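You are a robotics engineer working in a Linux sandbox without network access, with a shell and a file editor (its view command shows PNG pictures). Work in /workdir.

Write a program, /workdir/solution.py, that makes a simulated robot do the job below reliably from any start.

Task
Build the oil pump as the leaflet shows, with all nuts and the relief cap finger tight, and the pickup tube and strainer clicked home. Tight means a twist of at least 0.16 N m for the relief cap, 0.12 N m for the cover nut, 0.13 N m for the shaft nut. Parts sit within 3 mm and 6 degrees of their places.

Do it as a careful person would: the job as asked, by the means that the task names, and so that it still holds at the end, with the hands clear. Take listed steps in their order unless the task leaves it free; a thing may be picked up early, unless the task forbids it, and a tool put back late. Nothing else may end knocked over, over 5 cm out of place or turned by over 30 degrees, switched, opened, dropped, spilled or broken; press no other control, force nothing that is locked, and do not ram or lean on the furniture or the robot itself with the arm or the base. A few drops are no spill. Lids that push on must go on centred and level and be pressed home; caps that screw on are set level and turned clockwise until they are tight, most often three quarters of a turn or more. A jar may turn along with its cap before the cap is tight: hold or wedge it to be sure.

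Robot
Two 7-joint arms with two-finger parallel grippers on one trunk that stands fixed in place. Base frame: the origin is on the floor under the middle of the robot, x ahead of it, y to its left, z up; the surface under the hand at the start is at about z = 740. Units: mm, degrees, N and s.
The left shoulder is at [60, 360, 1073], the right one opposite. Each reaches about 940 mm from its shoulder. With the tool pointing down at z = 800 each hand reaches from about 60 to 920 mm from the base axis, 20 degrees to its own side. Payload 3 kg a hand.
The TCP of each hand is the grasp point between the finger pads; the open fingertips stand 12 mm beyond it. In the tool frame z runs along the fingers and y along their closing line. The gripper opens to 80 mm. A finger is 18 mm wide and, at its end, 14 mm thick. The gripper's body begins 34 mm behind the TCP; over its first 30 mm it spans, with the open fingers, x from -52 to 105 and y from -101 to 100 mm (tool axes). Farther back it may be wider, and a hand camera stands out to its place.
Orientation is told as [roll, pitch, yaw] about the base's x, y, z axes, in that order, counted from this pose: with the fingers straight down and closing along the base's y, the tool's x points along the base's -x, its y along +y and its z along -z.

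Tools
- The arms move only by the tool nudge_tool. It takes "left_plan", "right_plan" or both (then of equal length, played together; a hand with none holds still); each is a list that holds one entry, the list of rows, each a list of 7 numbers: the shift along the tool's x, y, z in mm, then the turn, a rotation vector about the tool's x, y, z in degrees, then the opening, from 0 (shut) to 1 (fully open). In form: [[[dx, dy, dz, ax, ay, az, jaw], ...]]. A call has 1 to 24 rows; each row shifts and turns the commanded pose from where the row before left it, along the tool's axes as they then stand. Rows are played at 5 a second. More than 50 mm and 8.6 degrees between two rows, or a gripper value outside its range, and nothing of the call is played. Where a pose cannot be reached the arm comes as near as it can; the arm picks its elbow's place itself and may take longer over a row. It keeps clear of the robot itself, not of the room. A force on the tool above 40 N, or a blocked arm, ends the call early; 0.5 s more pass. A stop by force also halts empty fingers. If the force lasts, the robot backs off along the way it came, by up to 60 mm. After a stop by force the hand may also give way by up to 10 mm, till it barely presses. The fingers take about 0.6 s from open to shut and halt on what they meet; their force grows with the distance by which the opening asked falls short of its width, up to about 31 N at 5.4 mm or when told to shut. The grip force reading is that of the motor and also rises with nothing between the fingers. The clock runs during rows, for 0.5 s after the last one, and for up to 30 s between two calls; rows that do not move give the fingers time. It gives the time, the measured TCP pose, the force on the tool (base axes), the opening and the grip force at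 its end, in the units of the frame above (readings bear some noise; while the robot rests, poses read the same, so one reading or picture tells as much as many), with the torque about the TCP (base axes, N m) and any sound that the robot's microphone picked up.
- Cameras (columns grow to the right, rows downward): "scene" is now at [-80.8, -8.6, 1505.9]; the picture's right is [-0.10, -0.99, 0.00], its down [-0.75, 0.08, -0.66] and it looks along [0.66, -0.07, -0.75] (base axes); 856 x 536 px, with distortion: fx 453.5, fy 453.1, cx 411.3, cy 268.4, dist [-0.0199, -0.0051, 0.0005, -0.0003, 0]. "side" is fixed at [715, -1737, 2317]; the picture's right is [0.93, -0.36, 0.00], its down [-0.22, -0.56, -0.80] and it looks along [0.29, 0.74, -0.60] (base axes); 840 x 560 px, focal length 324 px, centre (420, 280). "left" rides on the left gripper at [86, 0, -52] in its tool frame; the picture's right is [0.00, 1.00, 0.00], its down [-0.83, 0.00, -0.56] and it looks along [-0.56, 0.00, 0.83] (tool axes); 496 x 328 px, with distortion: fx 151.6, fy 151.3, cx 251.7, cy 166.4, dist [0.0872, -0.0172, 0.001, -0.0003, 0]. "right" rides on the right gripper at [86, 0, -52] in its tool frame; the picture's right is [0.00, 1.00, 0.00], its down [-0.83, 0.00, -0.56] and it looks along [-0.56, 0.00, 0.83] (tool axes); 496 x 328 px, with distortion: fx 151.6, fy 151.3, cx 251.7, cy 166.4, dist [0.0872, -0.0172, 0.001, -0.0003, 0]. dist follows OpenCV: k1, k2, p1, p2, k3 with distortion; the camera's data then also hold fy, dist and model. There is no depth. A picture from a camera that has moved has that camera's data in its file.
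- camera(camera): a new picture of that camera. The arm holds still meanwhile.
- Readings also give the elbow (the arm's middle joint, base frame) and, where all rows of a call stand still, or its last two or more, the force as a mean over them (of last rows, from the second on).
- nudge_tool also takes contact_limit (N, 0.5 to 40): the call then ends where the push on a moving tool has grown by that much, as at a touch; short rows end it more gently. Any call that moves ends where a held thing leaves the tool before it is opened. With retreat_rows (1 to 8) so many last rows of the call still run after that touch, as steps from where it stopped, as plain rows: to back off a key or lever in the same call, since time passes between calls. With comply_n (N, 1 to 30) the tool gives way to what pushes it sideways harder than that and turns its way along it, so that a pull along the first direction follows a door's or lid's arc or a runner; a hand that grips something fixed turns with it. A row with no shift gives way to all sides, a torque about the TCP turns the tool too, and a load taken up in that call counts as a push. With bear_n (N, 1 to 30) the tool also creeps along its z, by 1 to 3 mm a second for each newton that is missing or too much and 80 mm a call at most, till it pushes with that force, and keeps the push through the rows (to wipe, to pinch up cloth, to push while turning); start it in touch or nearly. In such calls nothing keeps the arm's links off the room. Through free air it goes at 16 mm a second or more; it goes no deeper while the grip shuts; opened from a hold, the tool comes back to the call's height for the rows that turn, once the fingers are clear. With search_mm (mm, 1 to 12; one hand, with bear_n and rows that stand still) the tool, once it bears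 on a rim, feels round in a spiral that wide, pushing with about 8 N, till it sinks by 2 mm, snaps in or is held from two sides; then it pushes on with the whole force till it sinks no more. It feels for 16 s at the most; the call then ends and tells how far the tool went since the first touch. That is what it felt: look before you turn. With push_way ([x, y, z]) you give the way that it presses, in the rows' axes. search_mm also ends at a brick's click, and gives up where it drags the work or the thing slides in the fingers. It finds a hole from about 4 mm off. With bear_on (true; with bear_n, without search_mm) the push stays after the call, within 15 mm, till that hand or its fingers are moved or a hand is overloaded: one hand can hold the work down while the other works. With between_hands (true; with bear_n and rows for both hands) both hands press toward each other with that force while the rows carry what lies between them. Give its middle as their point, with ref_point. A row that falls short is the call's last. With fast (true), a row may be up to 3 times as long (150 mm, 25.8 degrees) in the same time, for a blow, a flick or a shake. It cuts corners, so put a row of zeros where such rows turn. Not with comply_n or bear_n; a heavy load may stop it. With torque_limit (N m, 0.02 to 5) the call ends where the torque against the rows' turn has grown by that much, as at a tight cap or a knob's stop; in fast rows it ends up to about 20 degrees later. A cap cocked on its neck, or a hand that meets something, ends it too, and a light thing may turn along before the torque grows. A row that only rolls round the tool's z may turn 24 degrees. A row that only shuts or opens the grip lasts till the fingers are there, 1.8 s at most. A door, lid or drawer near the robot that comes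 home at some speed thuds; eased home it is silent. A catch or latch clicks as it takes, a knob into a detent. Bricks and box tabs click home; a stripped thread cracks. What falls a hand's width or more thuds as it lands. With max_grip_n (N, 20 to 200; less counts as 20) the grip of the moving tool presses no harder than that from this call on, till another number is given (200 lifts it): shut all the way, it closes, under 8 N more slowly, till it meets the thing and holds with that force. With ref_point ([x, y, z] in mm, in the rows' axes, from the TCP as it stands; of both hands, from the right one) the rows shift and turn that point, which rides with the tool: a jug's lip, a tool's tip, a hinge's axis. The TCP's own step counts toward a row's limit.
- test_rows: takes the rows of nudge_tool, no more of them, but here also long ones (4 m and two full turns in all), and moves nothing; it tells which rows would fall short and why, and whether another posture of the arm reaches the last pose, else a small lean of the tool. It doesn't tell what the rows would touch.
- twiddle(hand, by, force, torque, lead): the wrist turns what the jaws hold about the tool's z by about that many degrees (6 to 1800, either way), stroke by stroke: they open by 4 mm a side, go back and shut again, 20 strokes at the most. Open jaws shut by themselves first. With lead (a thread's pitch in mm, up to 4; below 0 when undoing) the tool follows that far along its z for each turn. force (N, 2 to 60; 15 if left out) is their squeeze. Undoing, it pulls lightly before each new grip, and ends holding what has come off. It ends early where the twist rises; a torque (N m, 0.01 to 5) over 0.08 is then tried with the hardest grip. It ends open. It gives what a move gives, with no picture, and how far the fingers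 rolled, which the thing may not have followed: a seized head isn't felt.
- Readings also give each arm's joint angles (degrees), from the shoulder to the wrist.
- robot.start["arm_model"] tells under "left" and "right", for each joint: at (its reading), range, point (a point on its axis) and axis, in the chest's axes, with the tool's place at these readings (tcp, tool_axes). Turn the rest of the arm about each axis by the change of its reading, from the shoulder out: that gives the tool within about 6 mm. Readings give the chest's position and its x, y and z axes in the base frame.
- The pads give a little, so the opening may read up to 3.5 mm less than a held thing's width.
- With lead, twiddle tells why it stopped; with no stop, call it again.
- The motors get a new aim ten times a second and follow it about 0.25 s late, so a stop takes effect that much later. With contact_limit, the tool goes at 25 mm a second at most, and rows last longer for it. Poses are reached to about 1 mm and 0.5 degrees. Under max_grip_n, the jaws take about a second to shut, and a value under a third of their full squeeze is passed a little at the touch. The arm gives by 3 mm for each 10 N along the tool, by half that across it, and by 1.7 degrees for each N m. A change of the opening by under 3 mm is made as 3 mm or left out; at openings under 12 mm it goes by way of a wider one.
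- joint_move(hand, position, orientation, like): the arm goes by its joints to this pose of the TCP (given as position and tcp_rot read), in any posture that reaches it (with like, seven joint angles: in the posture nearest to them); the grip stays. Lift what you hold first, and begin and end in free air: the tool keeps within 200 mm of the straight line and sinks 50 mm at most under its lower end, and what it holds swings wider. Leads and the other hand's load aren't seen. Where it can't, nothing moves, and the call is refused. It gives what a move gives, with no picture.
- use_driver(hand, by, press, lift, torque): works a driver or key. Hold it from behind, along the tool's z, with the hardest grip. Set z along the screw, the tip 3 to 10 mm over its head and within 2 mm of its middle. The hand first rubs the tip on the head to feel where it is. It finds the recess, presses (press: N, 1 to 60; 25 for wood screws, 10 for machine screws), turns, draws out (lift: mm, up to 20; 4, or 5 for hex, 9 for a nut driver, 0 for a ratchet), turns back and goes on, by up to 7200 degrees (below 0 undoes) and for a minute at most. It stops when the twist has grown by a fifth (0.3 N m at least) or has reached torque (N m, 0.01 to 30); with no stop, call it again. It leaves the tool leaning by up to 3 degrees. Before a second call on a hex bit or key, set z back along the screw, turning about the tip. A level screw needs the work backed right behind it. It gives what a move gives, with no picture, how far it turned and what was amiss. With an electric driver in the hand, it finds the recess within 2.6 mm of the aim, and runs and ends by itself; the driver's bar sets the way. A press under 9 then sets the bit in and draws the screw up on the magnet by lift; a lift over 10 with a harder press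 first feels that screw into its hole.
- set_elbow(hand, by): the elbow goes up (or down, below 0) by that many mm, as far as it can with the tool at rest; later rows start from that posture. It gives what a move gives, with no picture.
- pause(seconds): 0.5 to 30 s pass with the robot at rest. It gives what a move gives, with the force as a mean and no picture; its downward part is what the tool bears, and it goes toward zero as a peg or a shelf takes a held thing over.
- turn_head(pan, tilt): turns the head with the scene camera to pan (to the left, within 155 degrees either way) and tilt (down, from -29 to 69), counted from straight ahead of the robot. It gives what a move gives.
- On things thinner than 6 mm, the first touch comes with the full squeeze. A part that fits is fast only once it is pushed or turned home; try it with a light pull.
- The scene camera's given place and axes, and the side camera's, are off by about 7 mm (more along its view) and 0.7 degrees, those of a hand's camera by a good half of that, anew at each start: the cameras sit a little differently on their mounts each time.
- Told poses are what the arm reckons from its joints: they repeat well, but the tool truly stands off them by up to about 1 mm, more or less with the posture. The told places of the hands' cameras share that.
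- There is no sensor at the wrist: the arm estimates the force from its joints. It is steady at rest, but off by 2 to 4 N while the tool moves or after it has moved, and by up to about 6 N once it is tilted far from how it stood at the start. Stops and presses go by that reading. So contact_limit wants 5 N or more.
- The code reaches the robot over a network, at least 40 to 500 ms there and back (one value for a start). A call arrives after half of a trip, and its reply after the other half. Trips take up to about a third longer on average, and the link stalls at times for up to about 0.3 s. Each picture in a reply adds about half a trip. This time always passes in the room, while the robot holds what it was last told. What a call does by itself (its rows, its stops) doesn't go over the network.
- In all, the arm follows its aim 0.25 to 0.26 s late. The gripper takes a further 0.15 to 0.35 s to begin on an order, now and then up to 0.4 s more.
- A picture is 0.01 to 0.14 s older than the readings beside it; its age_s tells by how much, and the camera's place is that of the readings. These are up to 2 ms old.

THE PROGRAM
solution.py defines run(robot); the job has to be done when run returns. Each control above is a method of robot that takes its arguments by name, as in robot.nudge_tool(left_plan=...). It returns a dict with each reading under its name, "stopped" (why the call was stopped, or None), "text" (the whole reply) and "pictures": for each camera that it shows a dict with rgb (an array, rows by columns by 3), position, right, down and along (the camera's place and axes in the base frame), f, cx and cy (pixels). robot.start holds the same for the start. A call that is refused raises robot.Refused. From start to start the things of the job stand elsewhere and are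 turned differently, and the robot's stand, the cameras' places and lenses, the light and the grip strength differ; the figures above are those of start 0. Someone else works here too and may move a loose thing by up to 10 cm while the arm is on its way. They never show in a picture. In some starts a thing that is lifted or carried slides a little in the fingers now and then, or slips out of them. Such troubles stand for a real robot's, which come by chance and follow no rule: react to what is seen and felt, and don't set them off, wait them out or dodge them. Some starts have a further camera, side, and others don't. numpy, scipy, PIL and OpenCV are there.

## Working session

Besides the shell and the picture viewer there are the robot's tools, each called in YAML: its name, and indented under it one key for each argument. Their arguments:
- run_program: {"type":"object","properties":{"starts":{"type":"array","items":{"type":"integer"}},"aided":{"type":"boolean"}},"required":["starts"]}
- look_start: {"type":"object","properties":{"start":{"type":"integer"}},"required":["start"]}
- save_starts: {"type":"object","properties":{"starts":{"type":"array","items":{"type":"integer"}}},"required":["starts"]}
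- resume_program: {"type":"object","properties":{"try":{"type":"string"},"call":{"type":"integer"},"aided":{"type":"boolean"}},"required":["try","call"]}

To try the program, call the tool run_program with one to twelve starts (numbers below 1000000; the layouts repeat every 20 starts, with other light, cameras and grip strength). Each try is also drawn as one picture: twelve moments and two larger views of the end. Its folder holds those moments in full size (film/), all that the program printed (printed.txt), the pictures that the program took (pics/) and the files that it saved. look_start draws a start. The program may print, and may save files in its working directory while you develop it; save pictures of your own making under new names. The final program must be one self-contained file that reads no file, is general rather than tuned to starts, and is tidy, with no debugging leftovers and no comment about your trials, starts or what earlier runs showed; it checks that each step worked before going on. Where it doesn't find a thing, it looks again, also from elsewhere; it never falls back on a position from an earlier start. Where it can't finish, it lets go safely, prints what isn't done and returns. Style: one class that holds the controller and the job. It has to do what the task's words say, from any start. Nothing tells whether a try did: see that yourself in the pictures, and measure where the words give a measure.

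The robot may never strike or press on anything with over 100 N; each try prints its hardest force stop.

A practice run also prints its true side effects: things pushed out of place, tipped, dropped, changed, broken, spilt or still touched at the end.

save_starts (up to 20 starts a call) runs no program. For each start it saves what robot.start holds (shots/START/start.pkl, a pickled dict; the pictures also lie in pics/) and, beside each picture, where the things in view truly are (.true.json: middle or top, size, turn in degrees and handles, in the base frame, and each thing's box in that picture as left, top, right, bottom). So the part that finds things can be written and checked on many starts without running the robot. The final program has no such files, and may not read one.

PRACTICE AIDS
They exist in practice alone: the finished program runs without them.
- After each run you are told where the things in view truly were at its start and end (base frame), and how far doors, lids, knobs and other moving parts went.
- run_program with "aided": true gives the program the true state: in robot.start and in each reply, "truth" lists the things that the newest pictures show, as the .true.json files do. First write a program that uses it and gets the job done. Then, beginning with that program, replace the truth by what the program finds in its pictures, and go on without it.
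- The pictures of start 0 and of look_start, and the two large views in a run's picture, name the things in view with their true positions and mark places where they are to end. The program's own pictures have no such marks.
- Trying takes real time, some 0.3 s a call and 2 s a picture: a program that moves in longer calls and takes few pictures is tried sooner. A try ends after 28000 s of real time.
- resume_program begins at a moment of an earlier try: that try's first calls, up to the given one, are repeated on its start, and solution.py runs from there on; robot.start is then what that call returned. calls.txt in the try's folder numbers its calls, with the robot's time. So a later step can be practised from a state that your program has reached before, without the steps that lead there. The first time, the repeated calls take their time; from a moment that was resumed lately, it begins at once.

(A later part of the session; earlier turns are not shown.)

```bash
cd /workdir; cat src/80_job.py
```

```text
    # ----------------------------------------------------------------------- taking and setting down

    def seat_goal(self, seat):
        """Where a part is held when it is home, or when it is let go to sink home by itself."""
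        yaw = self.body[2] + (18 - self.tooth_yaw) * (seat.name == "long gear")
        part = make_part(seat.name, placed(self.body, [*seat.place, 0]), yaw, 0, seat.foot + seat.drop)
        return goal_for(part, seat.period, seat.sweeps, 1 if seat.thread else 58.5 if seat.name == "tube" else 27)

    def free_spots(self, part, near):
        """Places on the bench with room all round for a part, those first that are near and easy to reach."""
        cells = survey_grid(TABLE)[::15, ::15][ndimage.binary_erosion(self.bench, iterations=45)[::15, ::15]]
        things = [self.pump_pieces()] + [pieces_of(other) for other in self.loose if other is not part]
        cells = [cell for cell in cells if not any(covers(thing, cell, part.kind.radius + 45) for thing in things)]
        costs = [apart(cell, near) / 300 + sum(min(strain(hand, pose_at(cell + 30 * UP, 0)), 2) for hand in HANDS)
                 + sum(covers(thing, cell, part.kind.radius + 80) for thing in things) / 2 for cell in cells]
        spots_found = []
        for index in np.argsort(costs):
            if all(apart(cells[index], other) > 70 for other in spots_found):
                spots_found.append(cells[index])
        return spots_found[:8]

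    def stopovers(self, part, near):
        """Goals on the bench for a part: first those that leave it standing, then those that right it part of the way."""
        tilts = [77.1] if part.name == "tube" else [0] + [tilt for tilt in part.kind.lies if tilt < part.tilt]
        for tilt, spot in itertools.product(tilts, self.free_spots(part, near)):
            if tilt == 0 and part.name != "cover":
                yield goal_for(make_part(part.name, spot))
            else:
                yield from (goal_for(make_part(part.name, spot, yaw, tilt), 360) for yaw in (180, 135, 225, 90, 270, 0))

    def next_move(self, part, seat, hands=HANDS):
        """The plan that takes a part to its seat or, to spare a leaning grip, to a better place on the bench."""
        solids, home = {hand: self.obstacles(hand, part) for hand in HANDS}, self.seat_goal(seat)
        plan = plan_move(hands, part, home, solids)
        if plan is None or plan.lean > 2:
            for goal in self.stopovers(part, middle_of(part)):
                relay = plan_move(hands, part, goal, solids)
                if relay is None or (plan and relay.lean >= plan.lean):
                    continue
                onward = plan_move(HANDS, goal, home, solids)
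                if (onward and onward.lean <= 2) or (goal.tilt and part.name != "tube"):
                    return Record(**vars(relay), direct=False)
        return plan and Record(**vars(plan), direct=True)

    def choose(self, seat):
        """The loose part for a seat that is easiest to bring there, and the plan for it."""
        if not any(part.name == seat.name for part in self.loose):
            self.search(seat.name)
        parts = [part for part in self.loose if part.name == seat.name]
        plans = [(part, plan) for part in parts for plan in [self.next_move(part, seat)] if plan]
        if not plans:
            for part in parts:
                self.forget(part)
            raise Mishap("there is no way to take it" if parts else "it was not found")
        return min(plans, key=lambda choice: (not choice[1].direct, choice[1].cost))

    def fetch(self, seat):
        """Takes up the part for a seat, by way of the bench if need be, and returns the plan for putting it in."""
        for _ in range(4):
            part, plan = self.choose(seat)
            if plan.direct and seat.name in ("cover", "tube"):
                self.locate_body(plan.hand, plan.put[3])
            for sure in (False, True):
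                part = self.inspect(plan.hand, part, plan.pick[3])
                plan = self.next_move(part, seat, [plan.hand])
                if plan is None or self.hover(plan, part) or sure:
                    break
            if plan:
                self.grasp(plan, part)
                if plan.direct:
                    return plan
                self.set_down(plan.hand, plan.goal, plan.put[3])
        raise Mishap("there is no way to take it")

    def hover(self, plan, part):
        """Takes the open hand over a part and tells whether the part is still there."""
        self.travel(plan.hand, shifted(plan.pick, (top_of(part) + 29 - plan.pick[2]) * UP), part.kind.opening)
        found = match_part([self.look(plan.hand)], part, 12)
        return found.score > 0.3 and apart(found.foot, part.foot) < 3

    def grasp(self, plan, part):
        hand, pick = plan.hand, plan.pick
        self.settle(hand, at_height(pick, self.pose(hand)[2]).tolist() + pick[3:].tolist())
        self.forget(part)
        if self.move(hand, pick, step=5, contact_limit=8) and self.pose(hand)[2] > pick[2] + 2:
            raise Mishap("the fingers met something on their way down")
        self.settle(hand, pick)
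        held = in_hand(part, pose_at(self.pose(hand)[:3], *pick[3:]))
        self.set_jaws(hand, 0)
        if abs(self.reading(hand, "grip_width") - part.kind.width) > 2.5:
            self.set_jaws(hand, part.kind.opening)
            raise Mishap("the fingers did not close on it")
        self.held[hand] = held

    def put_at(self, hand, goal, yaw):
        """The pose, of about this yaw, at which the part in a hand is at its goal."""
        put = put_pose(self.held[hand], goal)
        return swivel(put, middle_of(goal), yaw + wrap(put[3] - yaw, goal.period))

    def release(self, hand):
        sort, self.held[hand] = self.held[hand].kind, None
        self.set_jaws(hand, sort.release)

    def set_down(self, hand, goal, yaw):
        """Stands or lays the part in a hand on the bench."""
        put = self.put_at(hand, goal, yaw)
        self.travel(hand, shifted(put, 14 * UP))
        self.lower(hand, put[2] - 2)
        axes = axes_of(put) @ self.held[hand].axes
        self.loose.append(make_part(goal.name, middle_of(goal), bearing(axes[:, 0] + axes[:, 2]), goal.tilt))
        self.release(hand)

    def recover(self, hand):
        """Frees a hand after a mishap; what it holds goes back on the bench."""
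        if self.pose(hand)[2] < 900:
            self.shift(hand, 30 * UP, step=8)
        if self.held[hand]:
            solids = self.obstacles(hand)
            for goal in self.stopovers(self.held[hand], self.pose(hand)):
                put = best_put(hand, self.held[hand], goal, solids, {})[1]
                if put is not None:
                    self.set_down(hand, goal, put[3])
                    break

    # ----------------------------------------------------------------------- fitting

    def feel_for_hole(self, hand):
        down = axes_of(self.pose(hand)).T @ -UP
        self.play(hand, [[0] * 7] * 3, bear_n=10, search_mm=3.5, push_way=down.tolist())

    def insert(self, hand, seat, put):
        """Lowers the part in a hand into its place, as far as it goes without force."""
        def over(foot):
            return shifted(put, (foot - seat.foot - seat.drop) * UP)

        def engaged():
            return self.pose(hand)[2] < (over(seat.entry)[2] + end) / 2 - 2 * (seat.name == "drive gear")

        end = put[2] + seat.thread
        self.travel(hand, over(seat.top + 12))
        if not self.move(hand, over(seat.entry + 4), step=4, contact_limit=7):
            self.settle(hand, over(seat.entry + 4))
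        for attempt in range(6):
            self.lower(hand, end - 2.5 * (not seat.drop))
            foot = self.pose(hand)[2] - put[2] + seat.foot + seat.drop
            if self.pose(hand)[2] < end + 1.5 or (attempt and engaged()):
                return
            if seat.name == "long gear" and 760 < foot < 770.7 and attempt < 5:
                self.move(hand, over(foot + 3))
                self.settle(hand, swivel(over(foot + 3), put[:3], put[3] - (8, 28, 16, 22, 0)[attempt]))
            elif seat.name == "drive gear" and 820 < foot < 836:
                self.wind_down(hand, put, plan_sweep=200)
            elif not engaged():
                self.feel_for_hole(hand)
        raise Mishap("it did not go in")

    def wind_down(self, hand, put, plan_sweep):
        """Turns the drive gear under a light push till its slot drops over the shaft's flats."""
        start = self.pose(hand)
        for yaw in np.arange(start[3] - 40, put[3] - plan_sweep - 1, -40):
            self.move(hand, swivel(self.pose(hand), put[:3], yaw), turn=5, bear_n=6)
            if self.pose(hand)[2] < start[2] - 4:
                return
        self.shift(hand, 4 * UP)
        self.move(hand, swivel(self.pose(hand), put[:3], put[3]))

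    def feel_top(self, hand, seat):
        """Sets the fingertips on a part that the hand has let go, and returns how far above its seat it stands."""
        sort, start = KINDS[seat.name], self.pose(hand)
        place = placed(self.body, [*np.add(seat.place, sort.hold[:2]), seat.foot + sort.height + 12.3])
        opening, solids = (sort.width - 8) * (sort.width > 20), self.obstacles(hand)
        points = gripper_points(opening)
        poses = [pose_at(place, start[3] + turn, pitch) for pitch in (0, start[4]) for turn in (0, 30, -30, 60, -60)]
        touch = min(poses, key=lambda pose: strain(hand, pose) + crowding(points, pose, solids)
                    + np.abs(pose - start)[3] / 20 + abs(pose[4]) / 4)
        touch[2] += 9 * np.sin(np.radians(abs(touch[4])))
        self.move(hand, at_height(start, touch[2] + 10).tolist() + start[3:].tolist(), shifted(touch, 10 * UP))
        self.set_jaws(hand, opening)
        self.lower(hand, touch[2] - 5)
        return self.pose(hand)[2] - touch[2]

    def press_home(self, hand, most):
        """Pushes down, by no more than most, till something clicks; tells whether it did."""
        start = self.pose(hand)[2]
        while "snap" not in self.sounds and self.pose(hand)[2] > start - most:
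            if self.shift(hand, -2 * UP) or self.reading(hand, "contact_force")[2] > 31:
                break
        return "snap" in self.sounds

    def fit(self, seat):
        """Brings a part to its seat and makes sure that it is home."""
        plan = self.fetch(seat)
        hand = plan.hand
        if seat.name not in ("cover", "tube"):
            self.locate_body(hand, plan.put[3])
        put = self.put_at(hand, self.seat_goal(seat), plan.put[3])
        self.sounds = ""
        self.insert(hand, seat, put)
        if seat.thread:
            self.screw(hand, seat, put, plan.sweep)
            return
        if seat.name == "short gear":
            self.tooth_yaw = bearing(axes_of(self.pose(hand)) @ self.held[hand].axes[:, 0]) - self.body[2]
        if seat.clicks:
            self.press_home(hand, 7)
        self.release(hand)
        if seat.drop:
            return
        proud = self.feel_top(hand, seat)
        if proud > 1.5 or (seat.clicks and "snap" not in self.sounds):
            before = self.pose(hand)[2]
            self.press_home(hand, proud + 3)
            proud -= before - self.pose(hand)[2]
        if abs(proud) > 3 or (seat.clicks and "snap" not in self.sounds):
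            raise Mishap(f"it stands {proud:.0f} mm off its seat")

    # ----------------------------------------------------------------------- screwing

    def run_down(self, hand, seat, put, sweep, next_yaw):
        """Starts a nut on its thread and spins it to a little short of its seat, with its flats set for the next yaw."""
        def stroke(angle, lead=0.0, jaw=0.0):
            count = int(np.ceil(abs(angle) / 24))
            return [[0, 0, lead * angle / count / 360, 0, 0, angle / count, jaw]] * count

        total, jaw = (seat.thread / PITCH - 0.7) * 360, KINDS[seat.name].release / 80
        total -= (total - put[3] + next_yaw) % 60
        self.play(hand, [[0] * 7] * 2 + stroke(sweep), bear_n=8, torque_limit=0.4)
        self.release(hand)
        for done in np.arange(sweep, total - 1, sweep):
            now, aim = self.pose(hand), shifted(put, (seat.thread - PITCH * done / 360) * UP)
            back = [[*axes_of(now).T @ (aim - now)[:3] * 0.7, 0, 0, 0, jaw]] + stroke(now[3] - aim[3], jaw=jaw)
            if self.play(hand, back + [[0] * 7] + stroke(min(sweep, total - done), PITCH), torque_limit=0.4):
                break
        self.set_jaws(hand, 80 * jaw)

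    def tighten(self, hand, seat, start, sweep, strokes):
        """Turns a nut in short steps from a start pose on, till it holds its twist with some to spare."""
        sort, pivot = KINDS[seat.name], placed(self.body, [*seat.place, 0])
        for _ in range(strokes):
            self.move(hand, *[swivel(start, pivot, yaw) for yaw in np.linspace(self.pose(hand)[3], start[3], 4)[1:]])
            self.settle(hand, start)
            slack = self.reading(hand, "moment")[2]
            for turn in range(15, sweep + 1, 15):
                if self.opening[hand]:
                    self.set_jaws(hand, 0)
                if self.reading(hand, "grip_width") < sort.width - 3:
                    raise Mishap("it has come off its thread")
                self.play(hand, rows_along(steps_along([swivel(start, pivot, start[3] - turn + ahead)
                                                        for ahead in (15, 0)], 45, 8), 0))
                if (self.reading(hand, "moment")[2] - slack > seat.twist
                        or self.reading(hand, "grip_width") > sort.width + 0.5):
                    self.call("pause", seconds=0.5)
                    loaded = self.reading(hand, "moment")[2]
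                    self.set_jaws(hand, sort.release)
                    slack = self.reading(hand, "moment")[2]
                    if loaded - slack > 1.35 * seat.twist:
                        return
            self.set_jaws(hand, sort.release)
        raise Mishap("it did not get tight")

    def screw(self, hand, seat, put, sweep):
        if seat.name != "shaft nut":
            self.run_down(hand, seat, put, sweep, put[3])
            self.tighten(hand, seat, shifted(put, 0.5 * UP), sweep, 4 * 360 // sweep)
            return
        way = self.plan_bracing()
        self.run_down(hand, seat, put, sweep, way.start[3])
        inward = axes_of(way.brace)[:, 2]
        self.travel(way.holder, shifted(way.brace, -40 * inward), 0)
        self.move(way.holder, shifted(way.brace, -8 * inward), step=5, contact_limit=10)
        self.move(way.holder, shifted(way.brace, 6 * inward), step=2, contact_limit=6)
        self.play(way.holder, [[0] * 7] * 3, bear_n=20, bear_on=True)
        try:
            self.follow(way.turner, self.route(way.turner, shifted(way.start, 25 * UP), 33), 33)
            self.tighten(way.turner, seat, way.start, 60, 24)
        finally:
            self.set_jaws(way.turner, 33)
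            self.park(way.turner)
            self.shift(way.holder, -40 * inward, step=10)

    def plan_bracing(self):
        shaft = placed(self.body, [*LONG_SHAFT, 0])
        way = min((bracing(holder, shaft, -yaw * SIDE[holder], self.obstacles(holder))
                   for holder in HANDS for yaw in range(60, 121, 10)), key=lambda way: way.cost)
        if way.cost == np.inf:
            raise Mishap("there is no room to hold the drive gear")
        return way

    # ----------------------------------------------------------------------- the job

    def attempt(self, step, name):
        """Tries a step several times; tells whether it worked."""
        for _ in range(6):
            try:
                step()
                return True
            except (Mishap, self.robot.Refused) as trouble:
                print(f"{name}: {trouble}")
            for hand in set(HANDS) - self.parked:
                try:
                    self.recover(hand)
                except (Mishap, self.robot.Refused) as trouble:
                    print(f"{name}: {trouble}")
        return False

    def build(self):
        if self.attempt(self.survey, "survey"):
            for seat in SEATS:
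                if not self.attempt(functools.partial(self.fit, seat), seat.name):
                    break
                self.fitted.append(seat)
        for hand in sorted(HANDS, key=lambda hand: hand in self.parked):
            self.attempt(functools.partial(self.park, hand), f"{hand} arm")
        left = [seat.name for seat in SEATS[len(self.fitted):]]
        print("Not fitted: " + ", ".join(left) if left else "The pump is built.")


def run(robot):
    PumpBuilder(robot).build()
```

```bash
cd /workdir; cat src/75_find.py
```

```text
    def scan(self, places):
        """Pictures of the bench from above these places, each taken by the hand of that side."""
        hands = [HANDS[int(y < -100)] for _, y in places]
        views = [self.look_at(hand, np.array([x, y, TABLE]), 240, -90 * SIDE[hand] * (x > 700))
                 for hand, (x, y) in sorted(zip(hands, places), key=lambda stop: stop[0] in self.parked)]
        return [view for view in views if view]

    def scan_rows(self, rows):
        columns = enumerate((420, 210, 0, -200, -410, -620))
        return self.scan([(x, y) for column, y in columns for x in rows[::(-1) ** column]])

    def map_room(self, views):
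        self.bench, (leaflet, *boxes) = map_bench(views)
        self.walls = [solid(leaflet, 3)] + [solid(box, 15) for box in boxes]

    def calibrate_cameras(self, views):
        """Finds the body and, from its gasket, how each hand's camera sits on its mount."""
        guesses, tried = [find_gasket(view, (600, -100), (330, 450)) for view in views], []
        for _ in range(4):
            for hand in HANDS:
                self.park(hand)
            scene = add_colour_maps(make_view(self.robot.camera(camera="scene")["pictures"]["scene"]))
            guesses.append(find_gasket(scene, (600, -100), (330, 450)))
            self.body = max(guesses, key=lambda guess: guess[1] - sum(apart(guess[0], at) < 30 for at in tried))[0]
            centre, shares = at_height(self.body, FACE), []
            tried.append(centre)
            for hand in sorted(HANDS, key=lambda hand: apart(shoulder(hand), centre)):
                yaw = bearing(centre - shoulder(hand))
                close = [self.look_at(hand, centre, height, yaw + turn, back)
                         for turn, height, back in ((0, 200, 0), (0, 130, 90), (80, 130, 30), (-80, 130, 30))]
                close = [view for view in close if view]
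                start = self.body if shares else find_gasket(close[1], centre, (45, 45))[0]
                self.mount[hand], found, share = calibrate(close, start)
                self.body = self.body if shares else found
                shares.append(share)
            if min(shares) > 0.7:
                return
        raise Mishap("the pump's body was not found")

    def survey(self):
        """Finds the body, the bench's free room and the parts."""
        views = self.scan_rows((300, 450))
        self.map_room(views)
        self.calibrate_cameras(views[1::3])
        for view in views:
            remount(view, self.mount[view.hand])
        views += self.scan_rows((605, 760))
        self.map_room(views)
        self.update_map(views)
        for part in [part for part in self.loose if part.score < 0.42 and part.name != "rack"]:
            self.forget(part)
            self.search(part.name)

    def update_map(self, views):
        """Adds to the map those parts that it lacks and that the views show."""
        wanted = ["rack"] + [seat.name for seat in SEATS[len(self.fitted):]]
        for part in self.loose:
            wanted.remove(part.name)
        self.loose = find_parts(views, wanted, self.loose, self.pump_pieces(), self.bench)

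    def forget(self, part):
        self.loose = [other for other in self.loose if other is not part]
        self.last_seen[part.name] = middle_of(part)

    def search(self, name):
        """Looks for a part round the place where it was last seen or, failing that, all over the bench."""
        count, near = len(self.loose), self.last_seen.pop(name, None)
        if near is not None:
            self.update_map(self.scan([near[:2] + way for way in ((-150, 80), (-150, -80), (0, -80), (0, 80))]))
        if len(self.loose) == count:
            views = self.scan_rows((330, 480, 630, 780))
            self.loose = [part for part in self.loose if match_part(views_of(views, part.foot, 4), part, 6).score > 0.25]
            self.update_map(views)

    def inspect(self, hand, part, yaw):
        """A part as it shows from close above; it takes the place of the roughly known one on the map."""
        sort, top = part.kind, at_height(middle_of(part), top_of(part))
        view = self.look_at(hand, top, 70 + 0.7 * sort.radius, yaw, 10 + 0.4 * sort.radius, sort.opening)
        found = refine(view, part) if view else part
        self.forget(part)
        if found.score < 0.3 or apart(middle_of(found), top) > 7:
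            raise Mishap("it is no longer where it was seen")
        self.loose.append(found)
        return found

    def locate_body(self, hand, yaw):
        """Measures where the body stands now, by its gasket or by the cover on it."""
        covered = any(seat.name == "cover" for seat in self.fitted)
        for height, turn in ((130, 0), (130, 60), (190, -60)):
            view = self.look_at(hand, at_height(self.body, FACE), height, yaw + turn, 45)
            if view is None:
                continue
            if covered:
                found, share = cover_pose([view], self.body, FACE + 0.2, (4, 4, 3))
            else:
                found, share = gasket_pose(view, self.body, 130 if turn else 0)
            if share > 0.45:
                self.body = found
                return
        raise Mishap("the pump's body was not found")
```

```bash
cd /workdir; cat src/10_geom.py src/50_room.py src/60_plan.py
```

```text
"""Builds the oil pump of the leaflet from the parts that lie on the bench.

Lengths are in mm, angles in degrees, forces in N; places are in the robot's base frame
unless a name or comment says otherwise.
"""
import functools
import itertools
from types import SimpleNamespace as Record

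import cv2
import numpy as np
from scipy import ndimage
from scipy.spatial import ConvexHull
from scipy.spatial.transform import Rotation

TABLE = 740.0
UP = np.array([0.0, 0.0, 1.0])
HANDS = ("left", "right")


# --------------------------------------------------------------------------- geometry

def turned(vector):
    """The rotation matrix of a rotation vector."""
    return cv2.Rodrigues(np.radians(np.asarray(vector, float)))[0]


def turn_between(a, b):
    """The rotation vector, in the axes of a, that turns orientation a into b."""
    return Rotation.from_matrix(a.T @ b).as_rotvec(degrees=True)


def about_z(angle):
    return turned([0, 0, angle])


def tool_axes(yaw, pitch=0.0, roll=0.0):
    """The tool's axes as columns. A pitch below 0 swings the fingers away from the camera."""
    return about_z(yaw) @ turned([0, pitch, 0]) @ turned([roll, 0, 0]) @ np.diag([-1.0, 1.0, -1.0])


def heading(angle):
    """Level unit vectors at these angles."""
    a = np.radians(angle)
    return np.stack([np.cos(a), np.sin(a), np.zeros_like(a)], -1)


def bearing(vector):
    return float(np.degrees(np.arctan2(vector[1], vector[0])))


def wrap(angle, period=360.0):
    return (angle + period / 2) % period - period / 2


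def apart(a, b):
    """The level distance of two places."""
    return float(np.hypot(a[0] - b[0], a[1] - b[1]))


def at_height(place, z):
    return np.array([place[0], place[1], z], float)


def placed(pose, points):
    """Points given in the frame (x, y, yaw) of a thing, in the base frame."""
    return np.asarray(points, float) @ about_z(pose[2]).T + [pose[0], pose[1], 0.0]


# --------------------------------------------------------------------------- room for the gripper
# A pose of the tool is an array of x, y, z, yaw, pitch and roll. Its yaw follows the wrist beyond a half turn.

SIDE = {"left": 1, "right": -1}
CAMERA = np.array([86.0, 0.0, -52.0])
HAND_PIECES = [block((-21, -101, -64), (21, 101, -34.5)), block((-33, -101, -110), (33, 101, -50)),
               block((-53, -17, -110), (-21, 17, -44)), block((21, -22, -85), (106, 22, -44)),
               drum(-270, -110, 58, corners=10)]
BODY_PIECES = ([slab(70, 52, 8, TABLE, FACE), drum(TABLE, FACE, 18, x=RELIEF[0]), drum(FACE, 790.1, 12, x=RELIEF[0])]
               + [drum(FACE, 803, 5, x=x, y=y) for x, y in STUDS])


def pose_at(place, yaw, pitch=0.0, roll=0.0):
    return np.array([*place, yaw, pitch, roll], float)


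def axes_of(pose):
    return tool_axes(*pose[3:])


def pose_with(place, axes, near=0.0):
    """The pose of a tool with these axes, with the yaw that is nearest to a given one."""
    rest = axes @ tool_axes(0)
    yaw, roll = np.degrees(np.arctan2([rest[1, 0], rest[2, 1]], [rest[0, 0], rest[2, 2]]))
    return pose_at(place, near + wrap(yaw - near), -np.degrees(np.arcsin(np.clip(rest[2, 0], -1, 1))), roll)


def shifted(pose, shift):
    return pose + [*shift, 0, 0, 0]


def yawed(pose, angle):
    return pose + [0, 0, 0, angle, 0, 0]


def steps_along(poses, length, turn):
    """The poses, with so many more between them that no step is longer or turns further than this."""
    path = [poses[0]]
    for a, b in zip(poses, poses[1:]):
        count = max(np.linalg.norm((b - a)[:3]) / length, np.linalg.norm((b - a)[3:]) / turn)
        path += list(np.linspace(a, b, int(np.ceil(count - 1e-6)) + 1)[1:])
    return path


def rows_along(path, jaw):
    return [[*axes_of(a).T @ (b - a)[:3], *turn_between(axes_of(a), axes_of(b)), jaw] for a, b in zip(path, path[1:])]


def shoulder(hand):
    return np.array([60.0, 360.0 * SIDE[hand], 1073.0])


def strain(hand, pose):
    """How awkward a pose is for an arm; infinite where the arm's length or its last joint rule it out."""
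    fingers = axes_of(pose)[:, 2]
    out = pose[:3] - 207 * fingers - shoulder(hand)
    stretch = np.hypot(np.linalg.norm(np.cross(out, fingers)) - 88, out @ fingers)
    twist = SIDE[hand] * (pose[3] - bearing(out))
    if not (190 < stretch < 716 and -195 < twist < 105):
        return np.inf
    return float(ramp(stretch, 560, 716) ** 2 + 4 * ramp(stretch, 300, 190) ** 2) + 0.4 * ((twist + 45) / 150) ** 4


def swing(hand, start, goal, pull):
    """Poses on an arc round the shoulder from one pose to another, drawn in by pull where the arm has room."""
    centre = shoulder(hand)
    ends = [(apart(end, centre) - np.clip(apart(end, centre) - 400, 0, pull), bearing(end[:3] - centre), *end[2:])
            for end in (start, goal)]
    return [np.array([*(centre + reach * heading(angle))[:2], *rest])
            for reach, angle, *rest in np.linspace(*ends, int(abs(ends[0][1] - ends[1][1]) / 25) + 2)]


def finger_pieces(opening, sides=(1, -1)):
    """The fingers in the tool's frame."""
    y = opening / 2
    tip = block((-9, y, -8), (9, y + 14, 12))
    shank = np.vstack([block((-9, y + 4, -6), (9, y + 17, -6)), block((-11, y + 16, -35), (11, y + 33, -35))])
    return [piece * [1, side, 1] for piece in (tip, shank) for side in sides]


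def skin(pieces, step):
    """Points about a step apart on the faces of convex pieces."""
    points = list(pieces)
    for piece in pieces:
        for a, b, c in piece[ConvexHull(piece).simplices]:
            count = int(np.ptp([a, b, c], axis=0).max() / step * 1.5) + 1
            u, v = np.array(np.triu_indices(count + 1))[..., None] / count
            points.append(a + v * (b - a) + u * (c - b))
    points = np.vstack(points)
    return points[np.unique(np.rint(points / step), axis=0, return_index=True)[1]]


FINGER_SKIN = skin(finger_pieces(0, [1]), 3.5)
HAND_SKIN = np.vstack([skin(HAND_PIECES[:4], 8), skin(HAND_PIECES[4:], 25)])


def finger_points(opening):
    finger = FINGER_SKIN + [0, opening / 2, 0]
    return np.vstack([finger, finger * [1, -1, 1]])


def gripper_points(opening):
    return np.vstack([finger_points(opening), HAND_SKIN])


def hull(corners, margin=0.0):
    """A convex obstacle, as its faces and its box."""
    faces = np.unique(ConvexHull(corners).equations.round(5), axis=0) - [0, 0, 0, margin]
    return Record(faces=faces, low=corners.min(0) - margin, high=corners.max(0) + margin)


def solid(corners, margin=0.0):
    """A convex obstacle that reaches down to the bench."""
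    return hull(np.vstack([corners, corners * [1, 1, 0] + (TABLE - 20) * UP]), margin)


def gaps(points, pose, solids, horizon=20.0):
    """The gaps, up to the horizon, from points in the tool's frame to each solid and, last, to the bench."""
    points = points @ axes_of(pose).T + pose[:3]
    points = points[np.argsort(points[:, 2])]
    low, high, found = points.min(0) - horizon, points.max(0) + horizon, [horizon]
    for body in solids:
        if (body.low < high).all() and (body.high > low).all():
            near = points[:np.searchsorted(points[:, 2], body.high[2] + horizon)]
            near = near[((near > body.low - horizon) & (near < body.high + horizon)).all(1)]
            if len(near):
                found.append((near @ body.faces[:, :3].T + body.faces[:, 3]).max(1).min())
    return np.array(found + [points[0, 2] - TABLE])


def crowding(points, pose, solids):
    """How tight the room is at a pose; infinite where something is touched."""
    found = gaps(points, pose, solids)
    return np.inf if found[:-1].min() < 1.5 or found[-1] < 0.5 else float(np.exp((4 - found[:-1]) / 3).sum())


def hide_gripper(view, opening, load=()):
    """Marks what the gripper and the pieces that it holds cover in its own camera's picture."""
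    covered = np.zeros(view.clear.shape, np.uint8)
    palm = [block((-21, y, -36), (21, y + 50, -34.5)) for y in range(-100, 100, 50)]
    for piece in finger_pieces(opening) + palm + list(load):
        corners = project(view, piece @ view.tool.T + view.tcp)
        cv2.fillConvexPoly(covered, cv2.convexHull(corners.astype(np.int32)), 1)
    view.clear = 1 - cv2.dilate(covered, np.ones((7, 7), np.uint8)).astype(np.float32)
    view.clear[-22:] = 0


def grip_pose(part, yaw, pitch=0.0, roll=0.0):
    """The pose at which the tool takes a part, with the fingertips clear of what it rests on.

    On a lying part the tool rolls about the part's axis.
    """
    axes = turned(roll * part.axes[:, 2]) @ tool_axes(yaw, pitch) if part.tilt % 180 else tool_axes(yaw, pitch, roll)
    place = part.foot + part.axes @ part.kind.hold - PAD * axes[:, 2]
    tips = part.floor + 1.5 if part.tilt else part.foot[2] + part.kind.hold[2] + PAD - 12
    place[2] = max(place[2], tips + np.abs(axes[2]) @ [9, part.kind.opening / 2 + 14, 12])
    return pose_with(place, axes, yaw)


def turns_to(yaw, period):
    """All yaws of the wrist that are a whole number of periods from this one."""
    return wrap(yaw, period) + period * np.arange(-(270 // period) - 1, 270 // period + 2)

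# --------------------------------------------------------------------------- where the parts go

def seat(name, place, foot, entry, top=None, period=10, sweeps=(0,), drop=0.0, thread=0.0, twist=0.0, clicks=False):
    """A part's place in the body's frame.

    foot, entry, top: the heights of its foot when it is home, where the fit begins and over all that it must pass.
    period: the turn between two ways to put it in. sweeps: the clockwise turns for which the hand wants room.
    drop: how far it sinks by itself. thread: how far it is screwed down, to a twist (N m).
    """
    pieces = [piece + [*place, foot] for piece in KINDS[name].shape]
    return Record(name=name, place=place, foot=foot, entry=entry, top=top or entry, period=period, sweeps=sweeps,
                  drop=drop, thread=thread, twist=twist, clicks=clicks, pieces=pieces)


PITCH = 1.5
SCREWED = {"period": 5, "sweeps": (240, 180, 120, 60)}
SEATS = [
    *(seat("dowel", place, 754, FACE) for place in DOWEL_HOLES),
    seat("short gear", SHORT_SHAFT, 745, 772.3, FACE),
    seat("long gear", LONG_SHAFT, 745, 772.3, FACE, period=36, sweeps=(36,)),
    seat("plunger", RELIEF, 744, 790.1, drop=30),
    seat("spring", RELIEF, 770, 790.1),
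    seat("relief cap", RELIEF, 781, 790.1, 806, thread=6.0, twist=0.16, **SCREWED),
    seat("cover", (0, 0), 780.5, 803, 845, period=360),
    seat("bush", LONG_SHAFT, 786, 830, 845),
    seat("bush", SHORT_SHAFT, 786, 811),
    *(seat("cover nut", place, 790.4, 803, thread=8.6, twist=0.12, **SCREWED) for place in STUDS),
    seat("drive gear", LONG_SHAFT, 812, 845, sweeps=(200,)),
    seat("shaft nut", LONG_SHAFT, 831.6, 845, thread=9.4, twist=0.13, **SCREWED),
    seat("tube", PORT, 791, 808, 822, clicks=True),
    seat("strainer", PORT, 863, 873, clicks=True),
]


def top_of(part):
    return np.vstack(pieces_of(part))[:, 2].max()


def grips(part):
    """The poses at which a part can be taken, each with a cost for its lean."""
    if part.tilt % 180:
        leans = itertools.product(range(-30, 56, 5), (0, -12, 12, -24, 24))
        return [((pitch / 40) ** 2 + abs(roll) / 4, grip_pose(part, yaw, pitch, roll))
                for pitch, roll in leans for yaw in turns_to(part.yaw, 180)]
    leans = itertools.product((0, -8, 8, -16, 16, -26, 26), (0, -5, 5))
    return [(0.3 * abs(pitch) + 1.5 * abs(roll), grip_pose(part, yaw, pitch, roll))
            for pitch, roll in leans for yaw in turns_to(part.yaw, part.kind.flats)]


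def in_hand(part, pose):
    """A part in the frame of a tool that has taken it at a pose; the pads set it along and midway between them."""
    own = axes_of(pose).T @ part.axes
    up = own[:, 2] * [1, 0, 1] / np.linalg.norm(own[::2, 2])
    ahead = np.cross([0, own[1, 1], 0] if part.tilt % 180 else own[:, 1], up)
    ahead /= np.linalg.norm(ahead)
    axes = np.column_stack([ahead, np.cross(up, ahead), up])
    hold = axes_of(pose).T @ (part.foot + part.axes @ part.kind.hold - pose[:3]) * [1, 0, 1]
    return Record(**{**vars(part), "foot": hold - axes @ part.kind.hold, "axes": axes})


def put_pose(held, goal):
    """The tool's pose that brings a held part to a goal."""
    axes = goal.axes @ held.axes.T
    return pose_with(goal.foot - axes @ held.foot, axes)


def swivel(pose, pivot, yaw):
    """A pose turned to another yaw about the upright through a pivot."""
    return pose_at(pivot + about_z(yaw - pose[3]) @ (pose[:3] - pivot), yaw, *pose[4:])


def goal_for(part, period=10, sweeps=(0,), lean=58.5):
    """Where a part is to be put, but for whole periods of turn; the tool may lean by so much there."""
    return Record(**vars(part), period=period, sweeps=sweeps, most_lean=lean)


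def best_put(hand, held, goal, solids, known):
    """The cost, the pose and the sweep of the best way to bring a held part to a goal; known caches the crowding."""
    first, best = put_pose(held, goal), (np.inf, None, 0)
    if np.abs(first[4:]).max() > goal.most_lean:
        return best
    points = np.vstack([gripper_points(held.kind.release), finger_points(held.kind.width)])
    poses, costs = [swivel(first, middle_of(goal), yaw) for yaw in turns_to(first[3], goal.period)], []
    for pose in poses:
        cost, key = strain(hand, pose), tuple(np.rint(pose))
        if cost < np.inf and key not in known:
            known[key] = crowding(points, pose, solids)
        costs.append(cost + known.get(key, 0.0) + (abs(pose[4]) / 40) ** 2)
    for sweep in goal.sweeps:
        count = sweep // goal.period
        for last in range(count, len(poses)):
            cost = max(costs[last - count:last + 1]) + 120 / (sweep or np.inf)
            best = min(best, (cost, poses[last], sweep), key=lambda way: way[0])
    return best


def plan_move(hands, part, goal, solids):
    """The best way for a hand to take a part and bring it to a goal, or None. solids gives each hand's obstacles."""
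    picks = [(lean + strain(hand, pose), lean, hand, pose) for lean, pose in grips(part) for hand in hands]
    points, own = gripper_points(part.kind.opening), [solid(piece, -3) for piece in pieces_of(part)]
    best, known = Record(cost=np.inf), {}
    for cost, lean, hand, pick in sorted(picks, key=lambda pick: pick[0]):
        if cost >= best.cost:
            break
        cost += crowding(points, pick, solids[hand])
        if cost < best.cost and crowding(HAND_SKIN, pick, own) < np.inf:
            more, put, sweep = best_put(hand, in_hand(part, pick), goal, solids[hand], known)
            cost += more + (0 if put is None else abs(put[3] - pick[3]) / 600)
            if cost < best.cost:
                best = Record(cost=cost, lean=lean, hand=hand, pick=pick, put=put, sweep=sweep, goal=goal)
    return best if best.cost < np.inf else None


def bracing(holder, shaft, yaw, solids):
    """How one hand's shut fingertips, from this yaw, keep the drive gear from turning while the other turns the nut.

    The hands lean apart, so that their wrists have room. Gives the cost and the poses at which both begin.
    """
    turner, axes = HANDS[holder == "left"], tool_axes(yaw, -58)
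    brace = pose_at(at_height(shaft, 822) - 33 * heading(yaw) - 12 * axes[:, 2], yaw, -58)
    start = pose_at(at_height(shaft, 850), wrap(yaw + 180) + 30, -20)
    cost = strain(holder, brace) + sum(crowding(HAND_SKIN, shifted(brace, -back * axes[:, 2]), solids) for back in (0, 25))
    solids = solids + [hull(piece @ axes.T + brace[:3]) for piece in HAND_PIECES + finger_pieces(0)]
    cost += max(strain(turner, pose) + crowding(gripper_points(33), pose, solids)
                for pose in (yawed(start, -turn) for turn in (0, 30, 60)))
    return Record(cost=cost + abs(abs(yaw) - 90) / 10, holder=holder, turner=turner, brace=brace, start=start)
```

```bash
cd /workdir; cat src/20_pic.py src/30_body.py src/45_close.py
```

```text
# --------------------------------------------------------------------------- pictures

def make_view(picture, tool=None):
    """A picture with its camera and its colour maps; tool gives the axes of a hand that bears it."""
    rgb = picture["rgb"].astype(np.float32)
    view = Record(rgb=rgb, tool=tool,
                  told_place=np.array(picture["position"], float),
                  told_axes=np.array([picture["right"], picture["down"], picture["along"]], float),
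                  focal=np.array([picture["f"], picture.get("fy", picture["f"])]),
                  centre=np.array([picture["cx"], picture["cy"]]),
                  dist=np.array(picture.get("dist", np.zeros(5)), float),
                  clear=np.ones(rgb.shape[:2], np.float32))
    view.place, view.axes = view.told_place, view.told_axes
    return view


def remount(view, error):
    """Corrects a hand camera for its mounting error (shift and turn in the tool's axes)."""
    view.place = view.told_place + view.tool @ error[:3]
    view.axes = view.told_axes @ turned(view.tool @ error[3:]).T


def project(view, points):
    """The pixels of points; points behind or far beside the camera land outside the picture."""
    local = (np.asarray(points, float) - view.place) @ view.axes.T
    depth = np.maximum(local[..., 2], 1e-3)
    x, y = local[..., 0] / depth, local[..., 1] / depth
    r2 = np.minimum(x * x + y * y, 4.0)
    k1, k2, p1, p2, k3 = view.dist
    gain = 1 + r2 * (k1 + r2 * (k2 + r2 * k3))
    bent = np.stack([x * gain + 2 * p1 * x * y + p2 * (r2 + 2 * x * x),
                     y * gain + p1 * (r2 + 2 * y * y) + 2 * p2 * x * y], -1)
    return np.clip(bent * view.focal + view.centre, -3000, 3000)


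def sample(image, pixels, outside=0.0):
    """The image's values at pixels of any shape."""
    flat = pixels.reshape(-1, 2).astype(np.float32)
    grid = np.resize(flat, (len(flat) // 1024 + 1, 1024, 2))
    values = cv2.remap(image, grid, None, cv2.INTER_LINEAR, borderValue=(outside,) * 4)
    return values.reshape(-1, *image.shape[2:])[:len(flat)].reshape(pixels.shape[:-1] + image.shape[2:])


def level_grid(centre, half_x, half_y, step, z):
    """Points on a level grid, indexed by x, then y."""
    xs, ys = np.arange(-half_x, half_x + step / 2, step), np.arange(-half_y, half_y + step / 2, step)
    return np.stack(np.broadcast_arrays(centre[0] + xs[:, None], centre[1] + ys[None], z), -1)


def ramp(value, zero, one):
    return np.clip((value - zero) / (one - zero), 0, 1).astype(np.float32)


def add_colour_maps(view):
    """Adds the maps that tell the materials apart; all are relative to the bench's own colour."""
    logs = np.log(cv2.GaussianBlur(view.rgb, (0, 0), 0.7) + 6)
    red, green, blue = logs[..., 0], logs[..., 1], logs[..., 2]
    greenness, warmth, light = green - (red + blue) / 2, red - blue, logs.mean(-1)
    bench = (greenness > 0.09) & (np.abs(warmth + 0.1) < 0.25)
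    if bench.mean() < 0.02:
        bench = greenness >= np.quantile(greenness, 0.9)
    view.bench_colour = np.median(view.rgb[bench], 0)
    view.green = greenness / np.median(greenness[bench])
    view.warm = warmth - np.median(warmth[bench]) - 0.12
    view.light = light - np.median(light[bench])
    view.orange = red - green - np.median((red - green)[bench]) - 0.21
    view.maps = {"grey": ramp(view.green, 0.8, 0.3) * ramp(np.abs(view.warm), 0.4, 0.2),
                 "warm": ramp(view.warm, 0.15, 0.5),
                 "blue": ramp(view.warm, -0.3, -0.65)}
    view.thing = np.maximum(ramp(view.green, 0.8, 0.3), view.maps["warm"])
    return view


def find_pattern(image, grid, pattern, half, yaws, noise):
    """The pose (x, y, yaw) at which a pattern best correlates with an image over a level grid."""
    step = grid[1, 0, 0] - grid[0, 0, 0]
    radius = step * np.ceil(np.hypot(*half) / step)
    offsets = level_grid((0, 0), radius, radius, step, 0.0)
    image, best = image.astype(np.float32), (None, -1.0)
    for yaw in yaws:
        own = offsets @ about_z(yaw)
        window = ((np.abs(own[..., 0]) <= half[0]) & (np.abs(own[..., 1]) <= half[1])).astype(np.float32)
        window /= window.sum()
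        values = pattern(own)
        values = values - (values * window).sum()
        kernel = values * window / np.sqrt((values ** 2 * window).sum())
        variance = cv2.filter2D(image ** 2, -1, window) - cv2.filter2D(image, -1, window) ** 2
        match = cv2.filter2D(image, -1, kernel.astype(np.float32)) / np.sqrt(np.maximum(variance, 0) + noise ** 2)
        if match.max() > best[1]:
            best = np.array([*grid.reshape(-1, 3)[match.argmax(), :2], yaw]), float(match.max())
    return best


def circle(x, y, z, radius, count=24):
    """An outline: rows of place, outward direction and tangent."""
    out = heading(np.arange(count) * 360.0 / count)
    return np.stack([[x, y, z] + radius * out, out, np.cross(UP, out)], 1)


def rectangle(half_x, half_y, z, corner, step=6.0):
    """The straight parts of a rounded rectangle's outline."""
    rows = []
    for angle, (reach, half) in zip((0, 90, 180, 270), ((half_x, half_y), (half_y, half_x)) * 2):
        out, along = heading(angle), heading(angle + 90)
        rows += [(reach * out + s * along + z * UP, out, along)
                 for s in np.linspace(corner - half, half - corner, int(2 * (half - corner) / step) + 1)]
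    return np.array(rows)


def hole(*arguments):
    """A circle whose inside is the empty side."""
    return circle(*arguments) * [[1], [-1], [1]]


def outline_at(pose, outline):
    moved = outline @ about_z(pose[2]).T
    moved[:, 0, :2] += pose[:2]
    return moved


def find_edges(view, image, outline, reach):
    """Where, across each point of an outline, the image falls most steeply outward.

    Returns the edge's pixels, its normals in the picture and how far the image falls per pixel.
    """
    pixels = project(view, outline[:, 0])
    along = project(view, outline[:, 0] + 0.1 * outline[:, 2]) - pixels
    normals = along[:, ::-1] * [1, -1] / (np.linalg.norm(along, axis=1, keepdims=True) + 1e-9)
    outward = project(view, outline[:, 0] + 0.1 * outline[:, 1]) - pixels
    normals *= np.sign((normals * outward).sum(1, keepdims=True))
    steps = np.arange(-reach - 2, reach + 2.01, 0.25)
    across = pixels[:, None] + steps[:, None] * normals[:, None]
    profile = sample(image, across)
    fall, steps = (profile[:, :-6] - profile[:, 6:]) / 1.5, steps[3:-3]
    best = np.argmax(fall * np.exp(-0.5 * (steps / reach) ** 2), 1)
    peak = np.take_along_axis(fall, best[:, None], 1)
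    near = np.abs(steps - steps[best, None]) < 1.6
    weights = np.maximum(fall - 0.6 * peak, 0) * near + 1e-9 * near
    offset = (weights * steps).sum(1) / weights.sum(1)
    seen = sample(view.clear, across[:, ::4]).min(1) > 0.99
    return pixels + offset[:, None] * normals, normals, np.where(seen, peak[:, 0], np.nan)


def fit_outlines(views, images, outlines, start, spread, reaches, contrast):
    """Finds the parameters for which outlines(parameters), one for each view, lie on the images' edges.

    spread is how far each parameter is expected to be off. Returns the parameters and the share
    of the visible outline that found its edge.
    """
    start, spread = np.array(start, float), np.array(spread, float)
    found = start.copy()

    def misses(parameters):
        return np.concatenate([((project(view, outline[:, 0]) - pixels) * normals).sum(1) for
                               view, outline, (pixels, normals, _) in zip(views, outlines(parameters), edges)])

    for reach in reaches:
        edges = [find_edges(*row, reach) for row in zip(views, images, outlines(found))]
        fall = np.concatenate([edge[2] for edge in edges])
        trust = ramp(np.nan_to_num(fall), 0.3 * contrast, contrast)
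        miss = misses(found)
        slope = np.stack([(misses(found + 0.01 * step) - miss) / 0.01 for step in np.diag(spread)], 1)
        change = np.zeros(len(found))
        for width in (reach, reach / 2, reach / 4, reach / 4):
            weight = trust / (1 + ((miss + slope @ change) / width) ** 2) / 0.5 ** 2
            change = -np.linalg.solve(slope.T * weight @ slope + np.eye(len(found)),
                                      slope.T * weight @ miss + (found - start) / spread)
        found += change * spread
    on_edge = (np.abs(misses(found)) < 1.0) & (trust > 0.3)
    return found, on_edge.sum() / max(np.isfinite(fall).sum(), 0.3 * len(fall))


# --------------------------------------------------------------------------- the pump's body
# Its frame has the origin in the middle of the gasket and x toward the relief valve.

FACE = 780.3
DOWEL_HOLES = ((-54.0, 0.0), (54.0, -9.0))
STUDS = ((57.0, 39.0), (-57.0, -39.0), (-57.0, 39.0), (57.0, -39.0))
LONG_SHAFT, SHORT_SHAFT = (-17.5, 0.0), (17.5, 0.0)
RELIEF, PORT = (98.0, 0.0), (15.0, 33.0)
CAVITY = ((*LONG_SHAFT, 21.8), (*SHORT_SHAFT, 21.8), (6.0, 24.2, 10.0), (0.0, -21.4, 8.0))


def in_cavity(points, margin=0.0):
    return np.any([np.hypot(points[..., 0] - x, points[..., 1] - y) < r + margin for x, y, r in CAVITY], 0)


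def gasket_outline():
    cavity = np.concatenate([hole(x, y, FACE, r, int(2 * r)) for x, y, r in CAVITY])
    rim = [row for row in cavity if sum(apart(row[0], c) < c[2] + 2.5 for c in CAVITY) == 1]
    return np.concatenate([rectangle(69.6, 51.4, FACE, 10), rim] + [hole(*h, FACE, 5.3, 10) for h in DOWEL_HOLES])


GASKET = gasket_outline()


def gasket_image(view):
    return (view.rgb[..., 1] - 0.7 * view.rgb[..., 0]) / view.bench_colour[1]


def gasket_pattern(points):
    inside = (np.abs(points[..., 0]) < 69.6) & (np.abs(points[..., 1]) < 51.4)
    holes = np.any([np.hypot(points[..., 0] - x, points[..., 1] - y) < 5.3 for x, y in DOWEL_HOLES + STUDS], 0)
    return np.where(inside, np.where(in_cavity(points) | holes, -0.3, 1.0), 0.0)


def find_gasket(view, centre, half):
    """The rough pose of the body, but for half a turn, and how well it matches the picture."""
    grid = level_grid(centre, *half, 3.0, FACE)
    image = np.minimum(sample(gasket_image(view), project(view, grid), 0.5), 1.6)
    return find_pattern(image, grid, gasket_pattern, (81, 63), range(0, 180, 4), 0.05)


def gasket_pose(view, body, reach):
    """The body's exact pose, which lies within reach of the given one, and the share of the gasket that was found."""
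    if reach:
        rough = find_gasket(view, body, (reach + 90, reach + 90))[0]
        body = [*rough[:2], body[2] + wrap(rough[2] - body[2], 180)]
    return fit_outlines([view], [gasket_image(view)], lambda pose: [outline_at(pose, GASKET)], body, (5, 5, 3),
                        (6, 4, 3, 2, 2), 0.08)


def calibrate(views, body):
    """The mounting error of a hand's camera and the body's pose, from several views of the gasket."""
    def outlines(parameters):
        for view in views:
            remount(view, parameters[3:])
        return [outline_at(parameters[:3], GASKET)] * len(views)

    images = [gasket_image(view) for view in views]
    fits = [fit_outlines(views, images, outlines, [*np.add(body, (0, 0, half)), 0, 0, 0, 0, 0, 0],
                         [10, 10, 3, 4, 4, 4, 0.5, 0.5, 0.5], (12, 9, 6, 4, 3, 2, 2), 0.08) for half in (0, 180)]
    found, share = max(fits, key=lambda fit: fit[1])
    return found[3:], found[:3], share


# --------------------------------------------------------------------------- a part from close by

def cover_outline(z):
    holes = [hole(*place, z + 10, 5.7, 12) for place in STUDS] + [hole(*place, z + 10, 5.4, 12) for place in DOWEL_HOLES]
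    bores = [hole(*place, z + 22, 10.2) for place in (LONG_SHAFT, SHORT_SHAFT)] + [hole(*PORT, z + 24, 9.3)]
    return np.concatenate([rectangle(70, 52, z + 10, 10)] + holes + bores)


def best_of(views, parts, reach, seen=None):
    return max((match_part(views, part, reach, seen, 2.0) for part in parts), key=lambda part: part.score)


def variants(part, turns=(0,), tilts=(0,)):
    return [make_part(part.name, middle_of(part), part.yaw + turn, part.tilt + tilt, part.floor)
            for turn in turns for tilt in tilts]


def hexagon_yaw(view, part):
    """The turn of a nut, from how sharply the picture changes across the edges of its top."""
    yaws, share = np.arange(0.0, 60.0, 2.0), np.linspace(0.08, 0.92, 9)[:, None]
    corners = (part.kind.shape[1][0, 0] - 0.3) * heading(yaws[:, None] + np.arange(0, 361, 60))
    edges = corners[:, :-1, None] * (1 - share) + corners[:, 1:, None] * share
    pixels = project(view, along_axis(part, part.kind.height) + edges)
    along = pixels[:, :, -1:] - pixels[:, :, :1]
    along /= np.linalg.norm(along, axis=-1, keepdims=True)
    across, image = along[..., ::-1] * [1, -1], np.dstack([view.light, view.maps[part.kind.colour]])
    change = [sum(np.linalg.norm(sample(image, pixels + k * across + 0.6 * way)
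                                 - sample(image, pixels + k * across - 0.6 * way), axis=-1) for k in (-0.6, 0, 0.6))
              for way in (across, along)]
    energy = (np.sqrt(change[0]) - np.sqrt(change[1])).sum((1, 2))
    return bearing(np.maximum(energy - np.median(energy), 0) ** 2 @ heading(6 * yaws)) / 6


def slot_pose(view, part):
    """The place and turn of the drive gear's slot."""
    def darkness(points):
        return -ramp(np.maximum(np.linalg.norm(points, axis=-1) - 7.4, np.abs(points[..., 1]) - 5.4), 0.4, -0.4)

    grid = level_grid(part.foot, 16, 16, 0.4, part.foot[2] + part.kind.height - 0.5)
    image = sample(view.light, project(view, grid))
    return find_pattern(np.minimum(image, np.median(image)), grid, darkness, (10, 10), np.arange(0, 180, 1.5), 0.02)[0]


def cover_pose(views, pose, z, spread):
    """The pose of the cover with its foot at this height, and the share of its outline that was found."""
    outline = cover_outline(z)
    return fit_outlines(views, [view.light for view in views], lambda pose: [outline_at(pose, outline)] * len(views),
                        pose, spread, (6, 4, 3, 2, 2), 0.1)


def refine(view, part):
    """A part's exact place and turn from a picture taken close above it."""
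    if part.tilt % 180:
        for step in (3.0, 1.0):
            tilts = step * np.arange(-2, 5) if part.name == "tube" and step > 1 else [0]
            part = best_of([view], variants(part, step * np.arange(-3, 4), tilts), 8)
        return part
    seen = teeth(31, 32) if part.kind.period == 36 else None
    turns = np.arange(0, part.kind.period, 2.0) if part.kind.period in (36, 60) else [0]
    found = best_of([view], variants(part, turns), 8, seen)
    pose = np.array([*found.foot[:2], found.yaw])
    if "nut" in part.name:
        pose[2] = hexagon_yaw(view, found)
    elif part.name == "drive gear":
        pose = slot_pose(view, found)
    elif part.name == "cover":
        pose = max((cover_pose([view], pose + [0, 0, half], part.floor, (4, 4, 3)) for half in (0, 180)),
                   key=lambda fit: fit[1])[0]
    return Record(**{**vars(make_part(part.name, pose, pose[2], part.tilt, part.floor)), "score": found.score})
```

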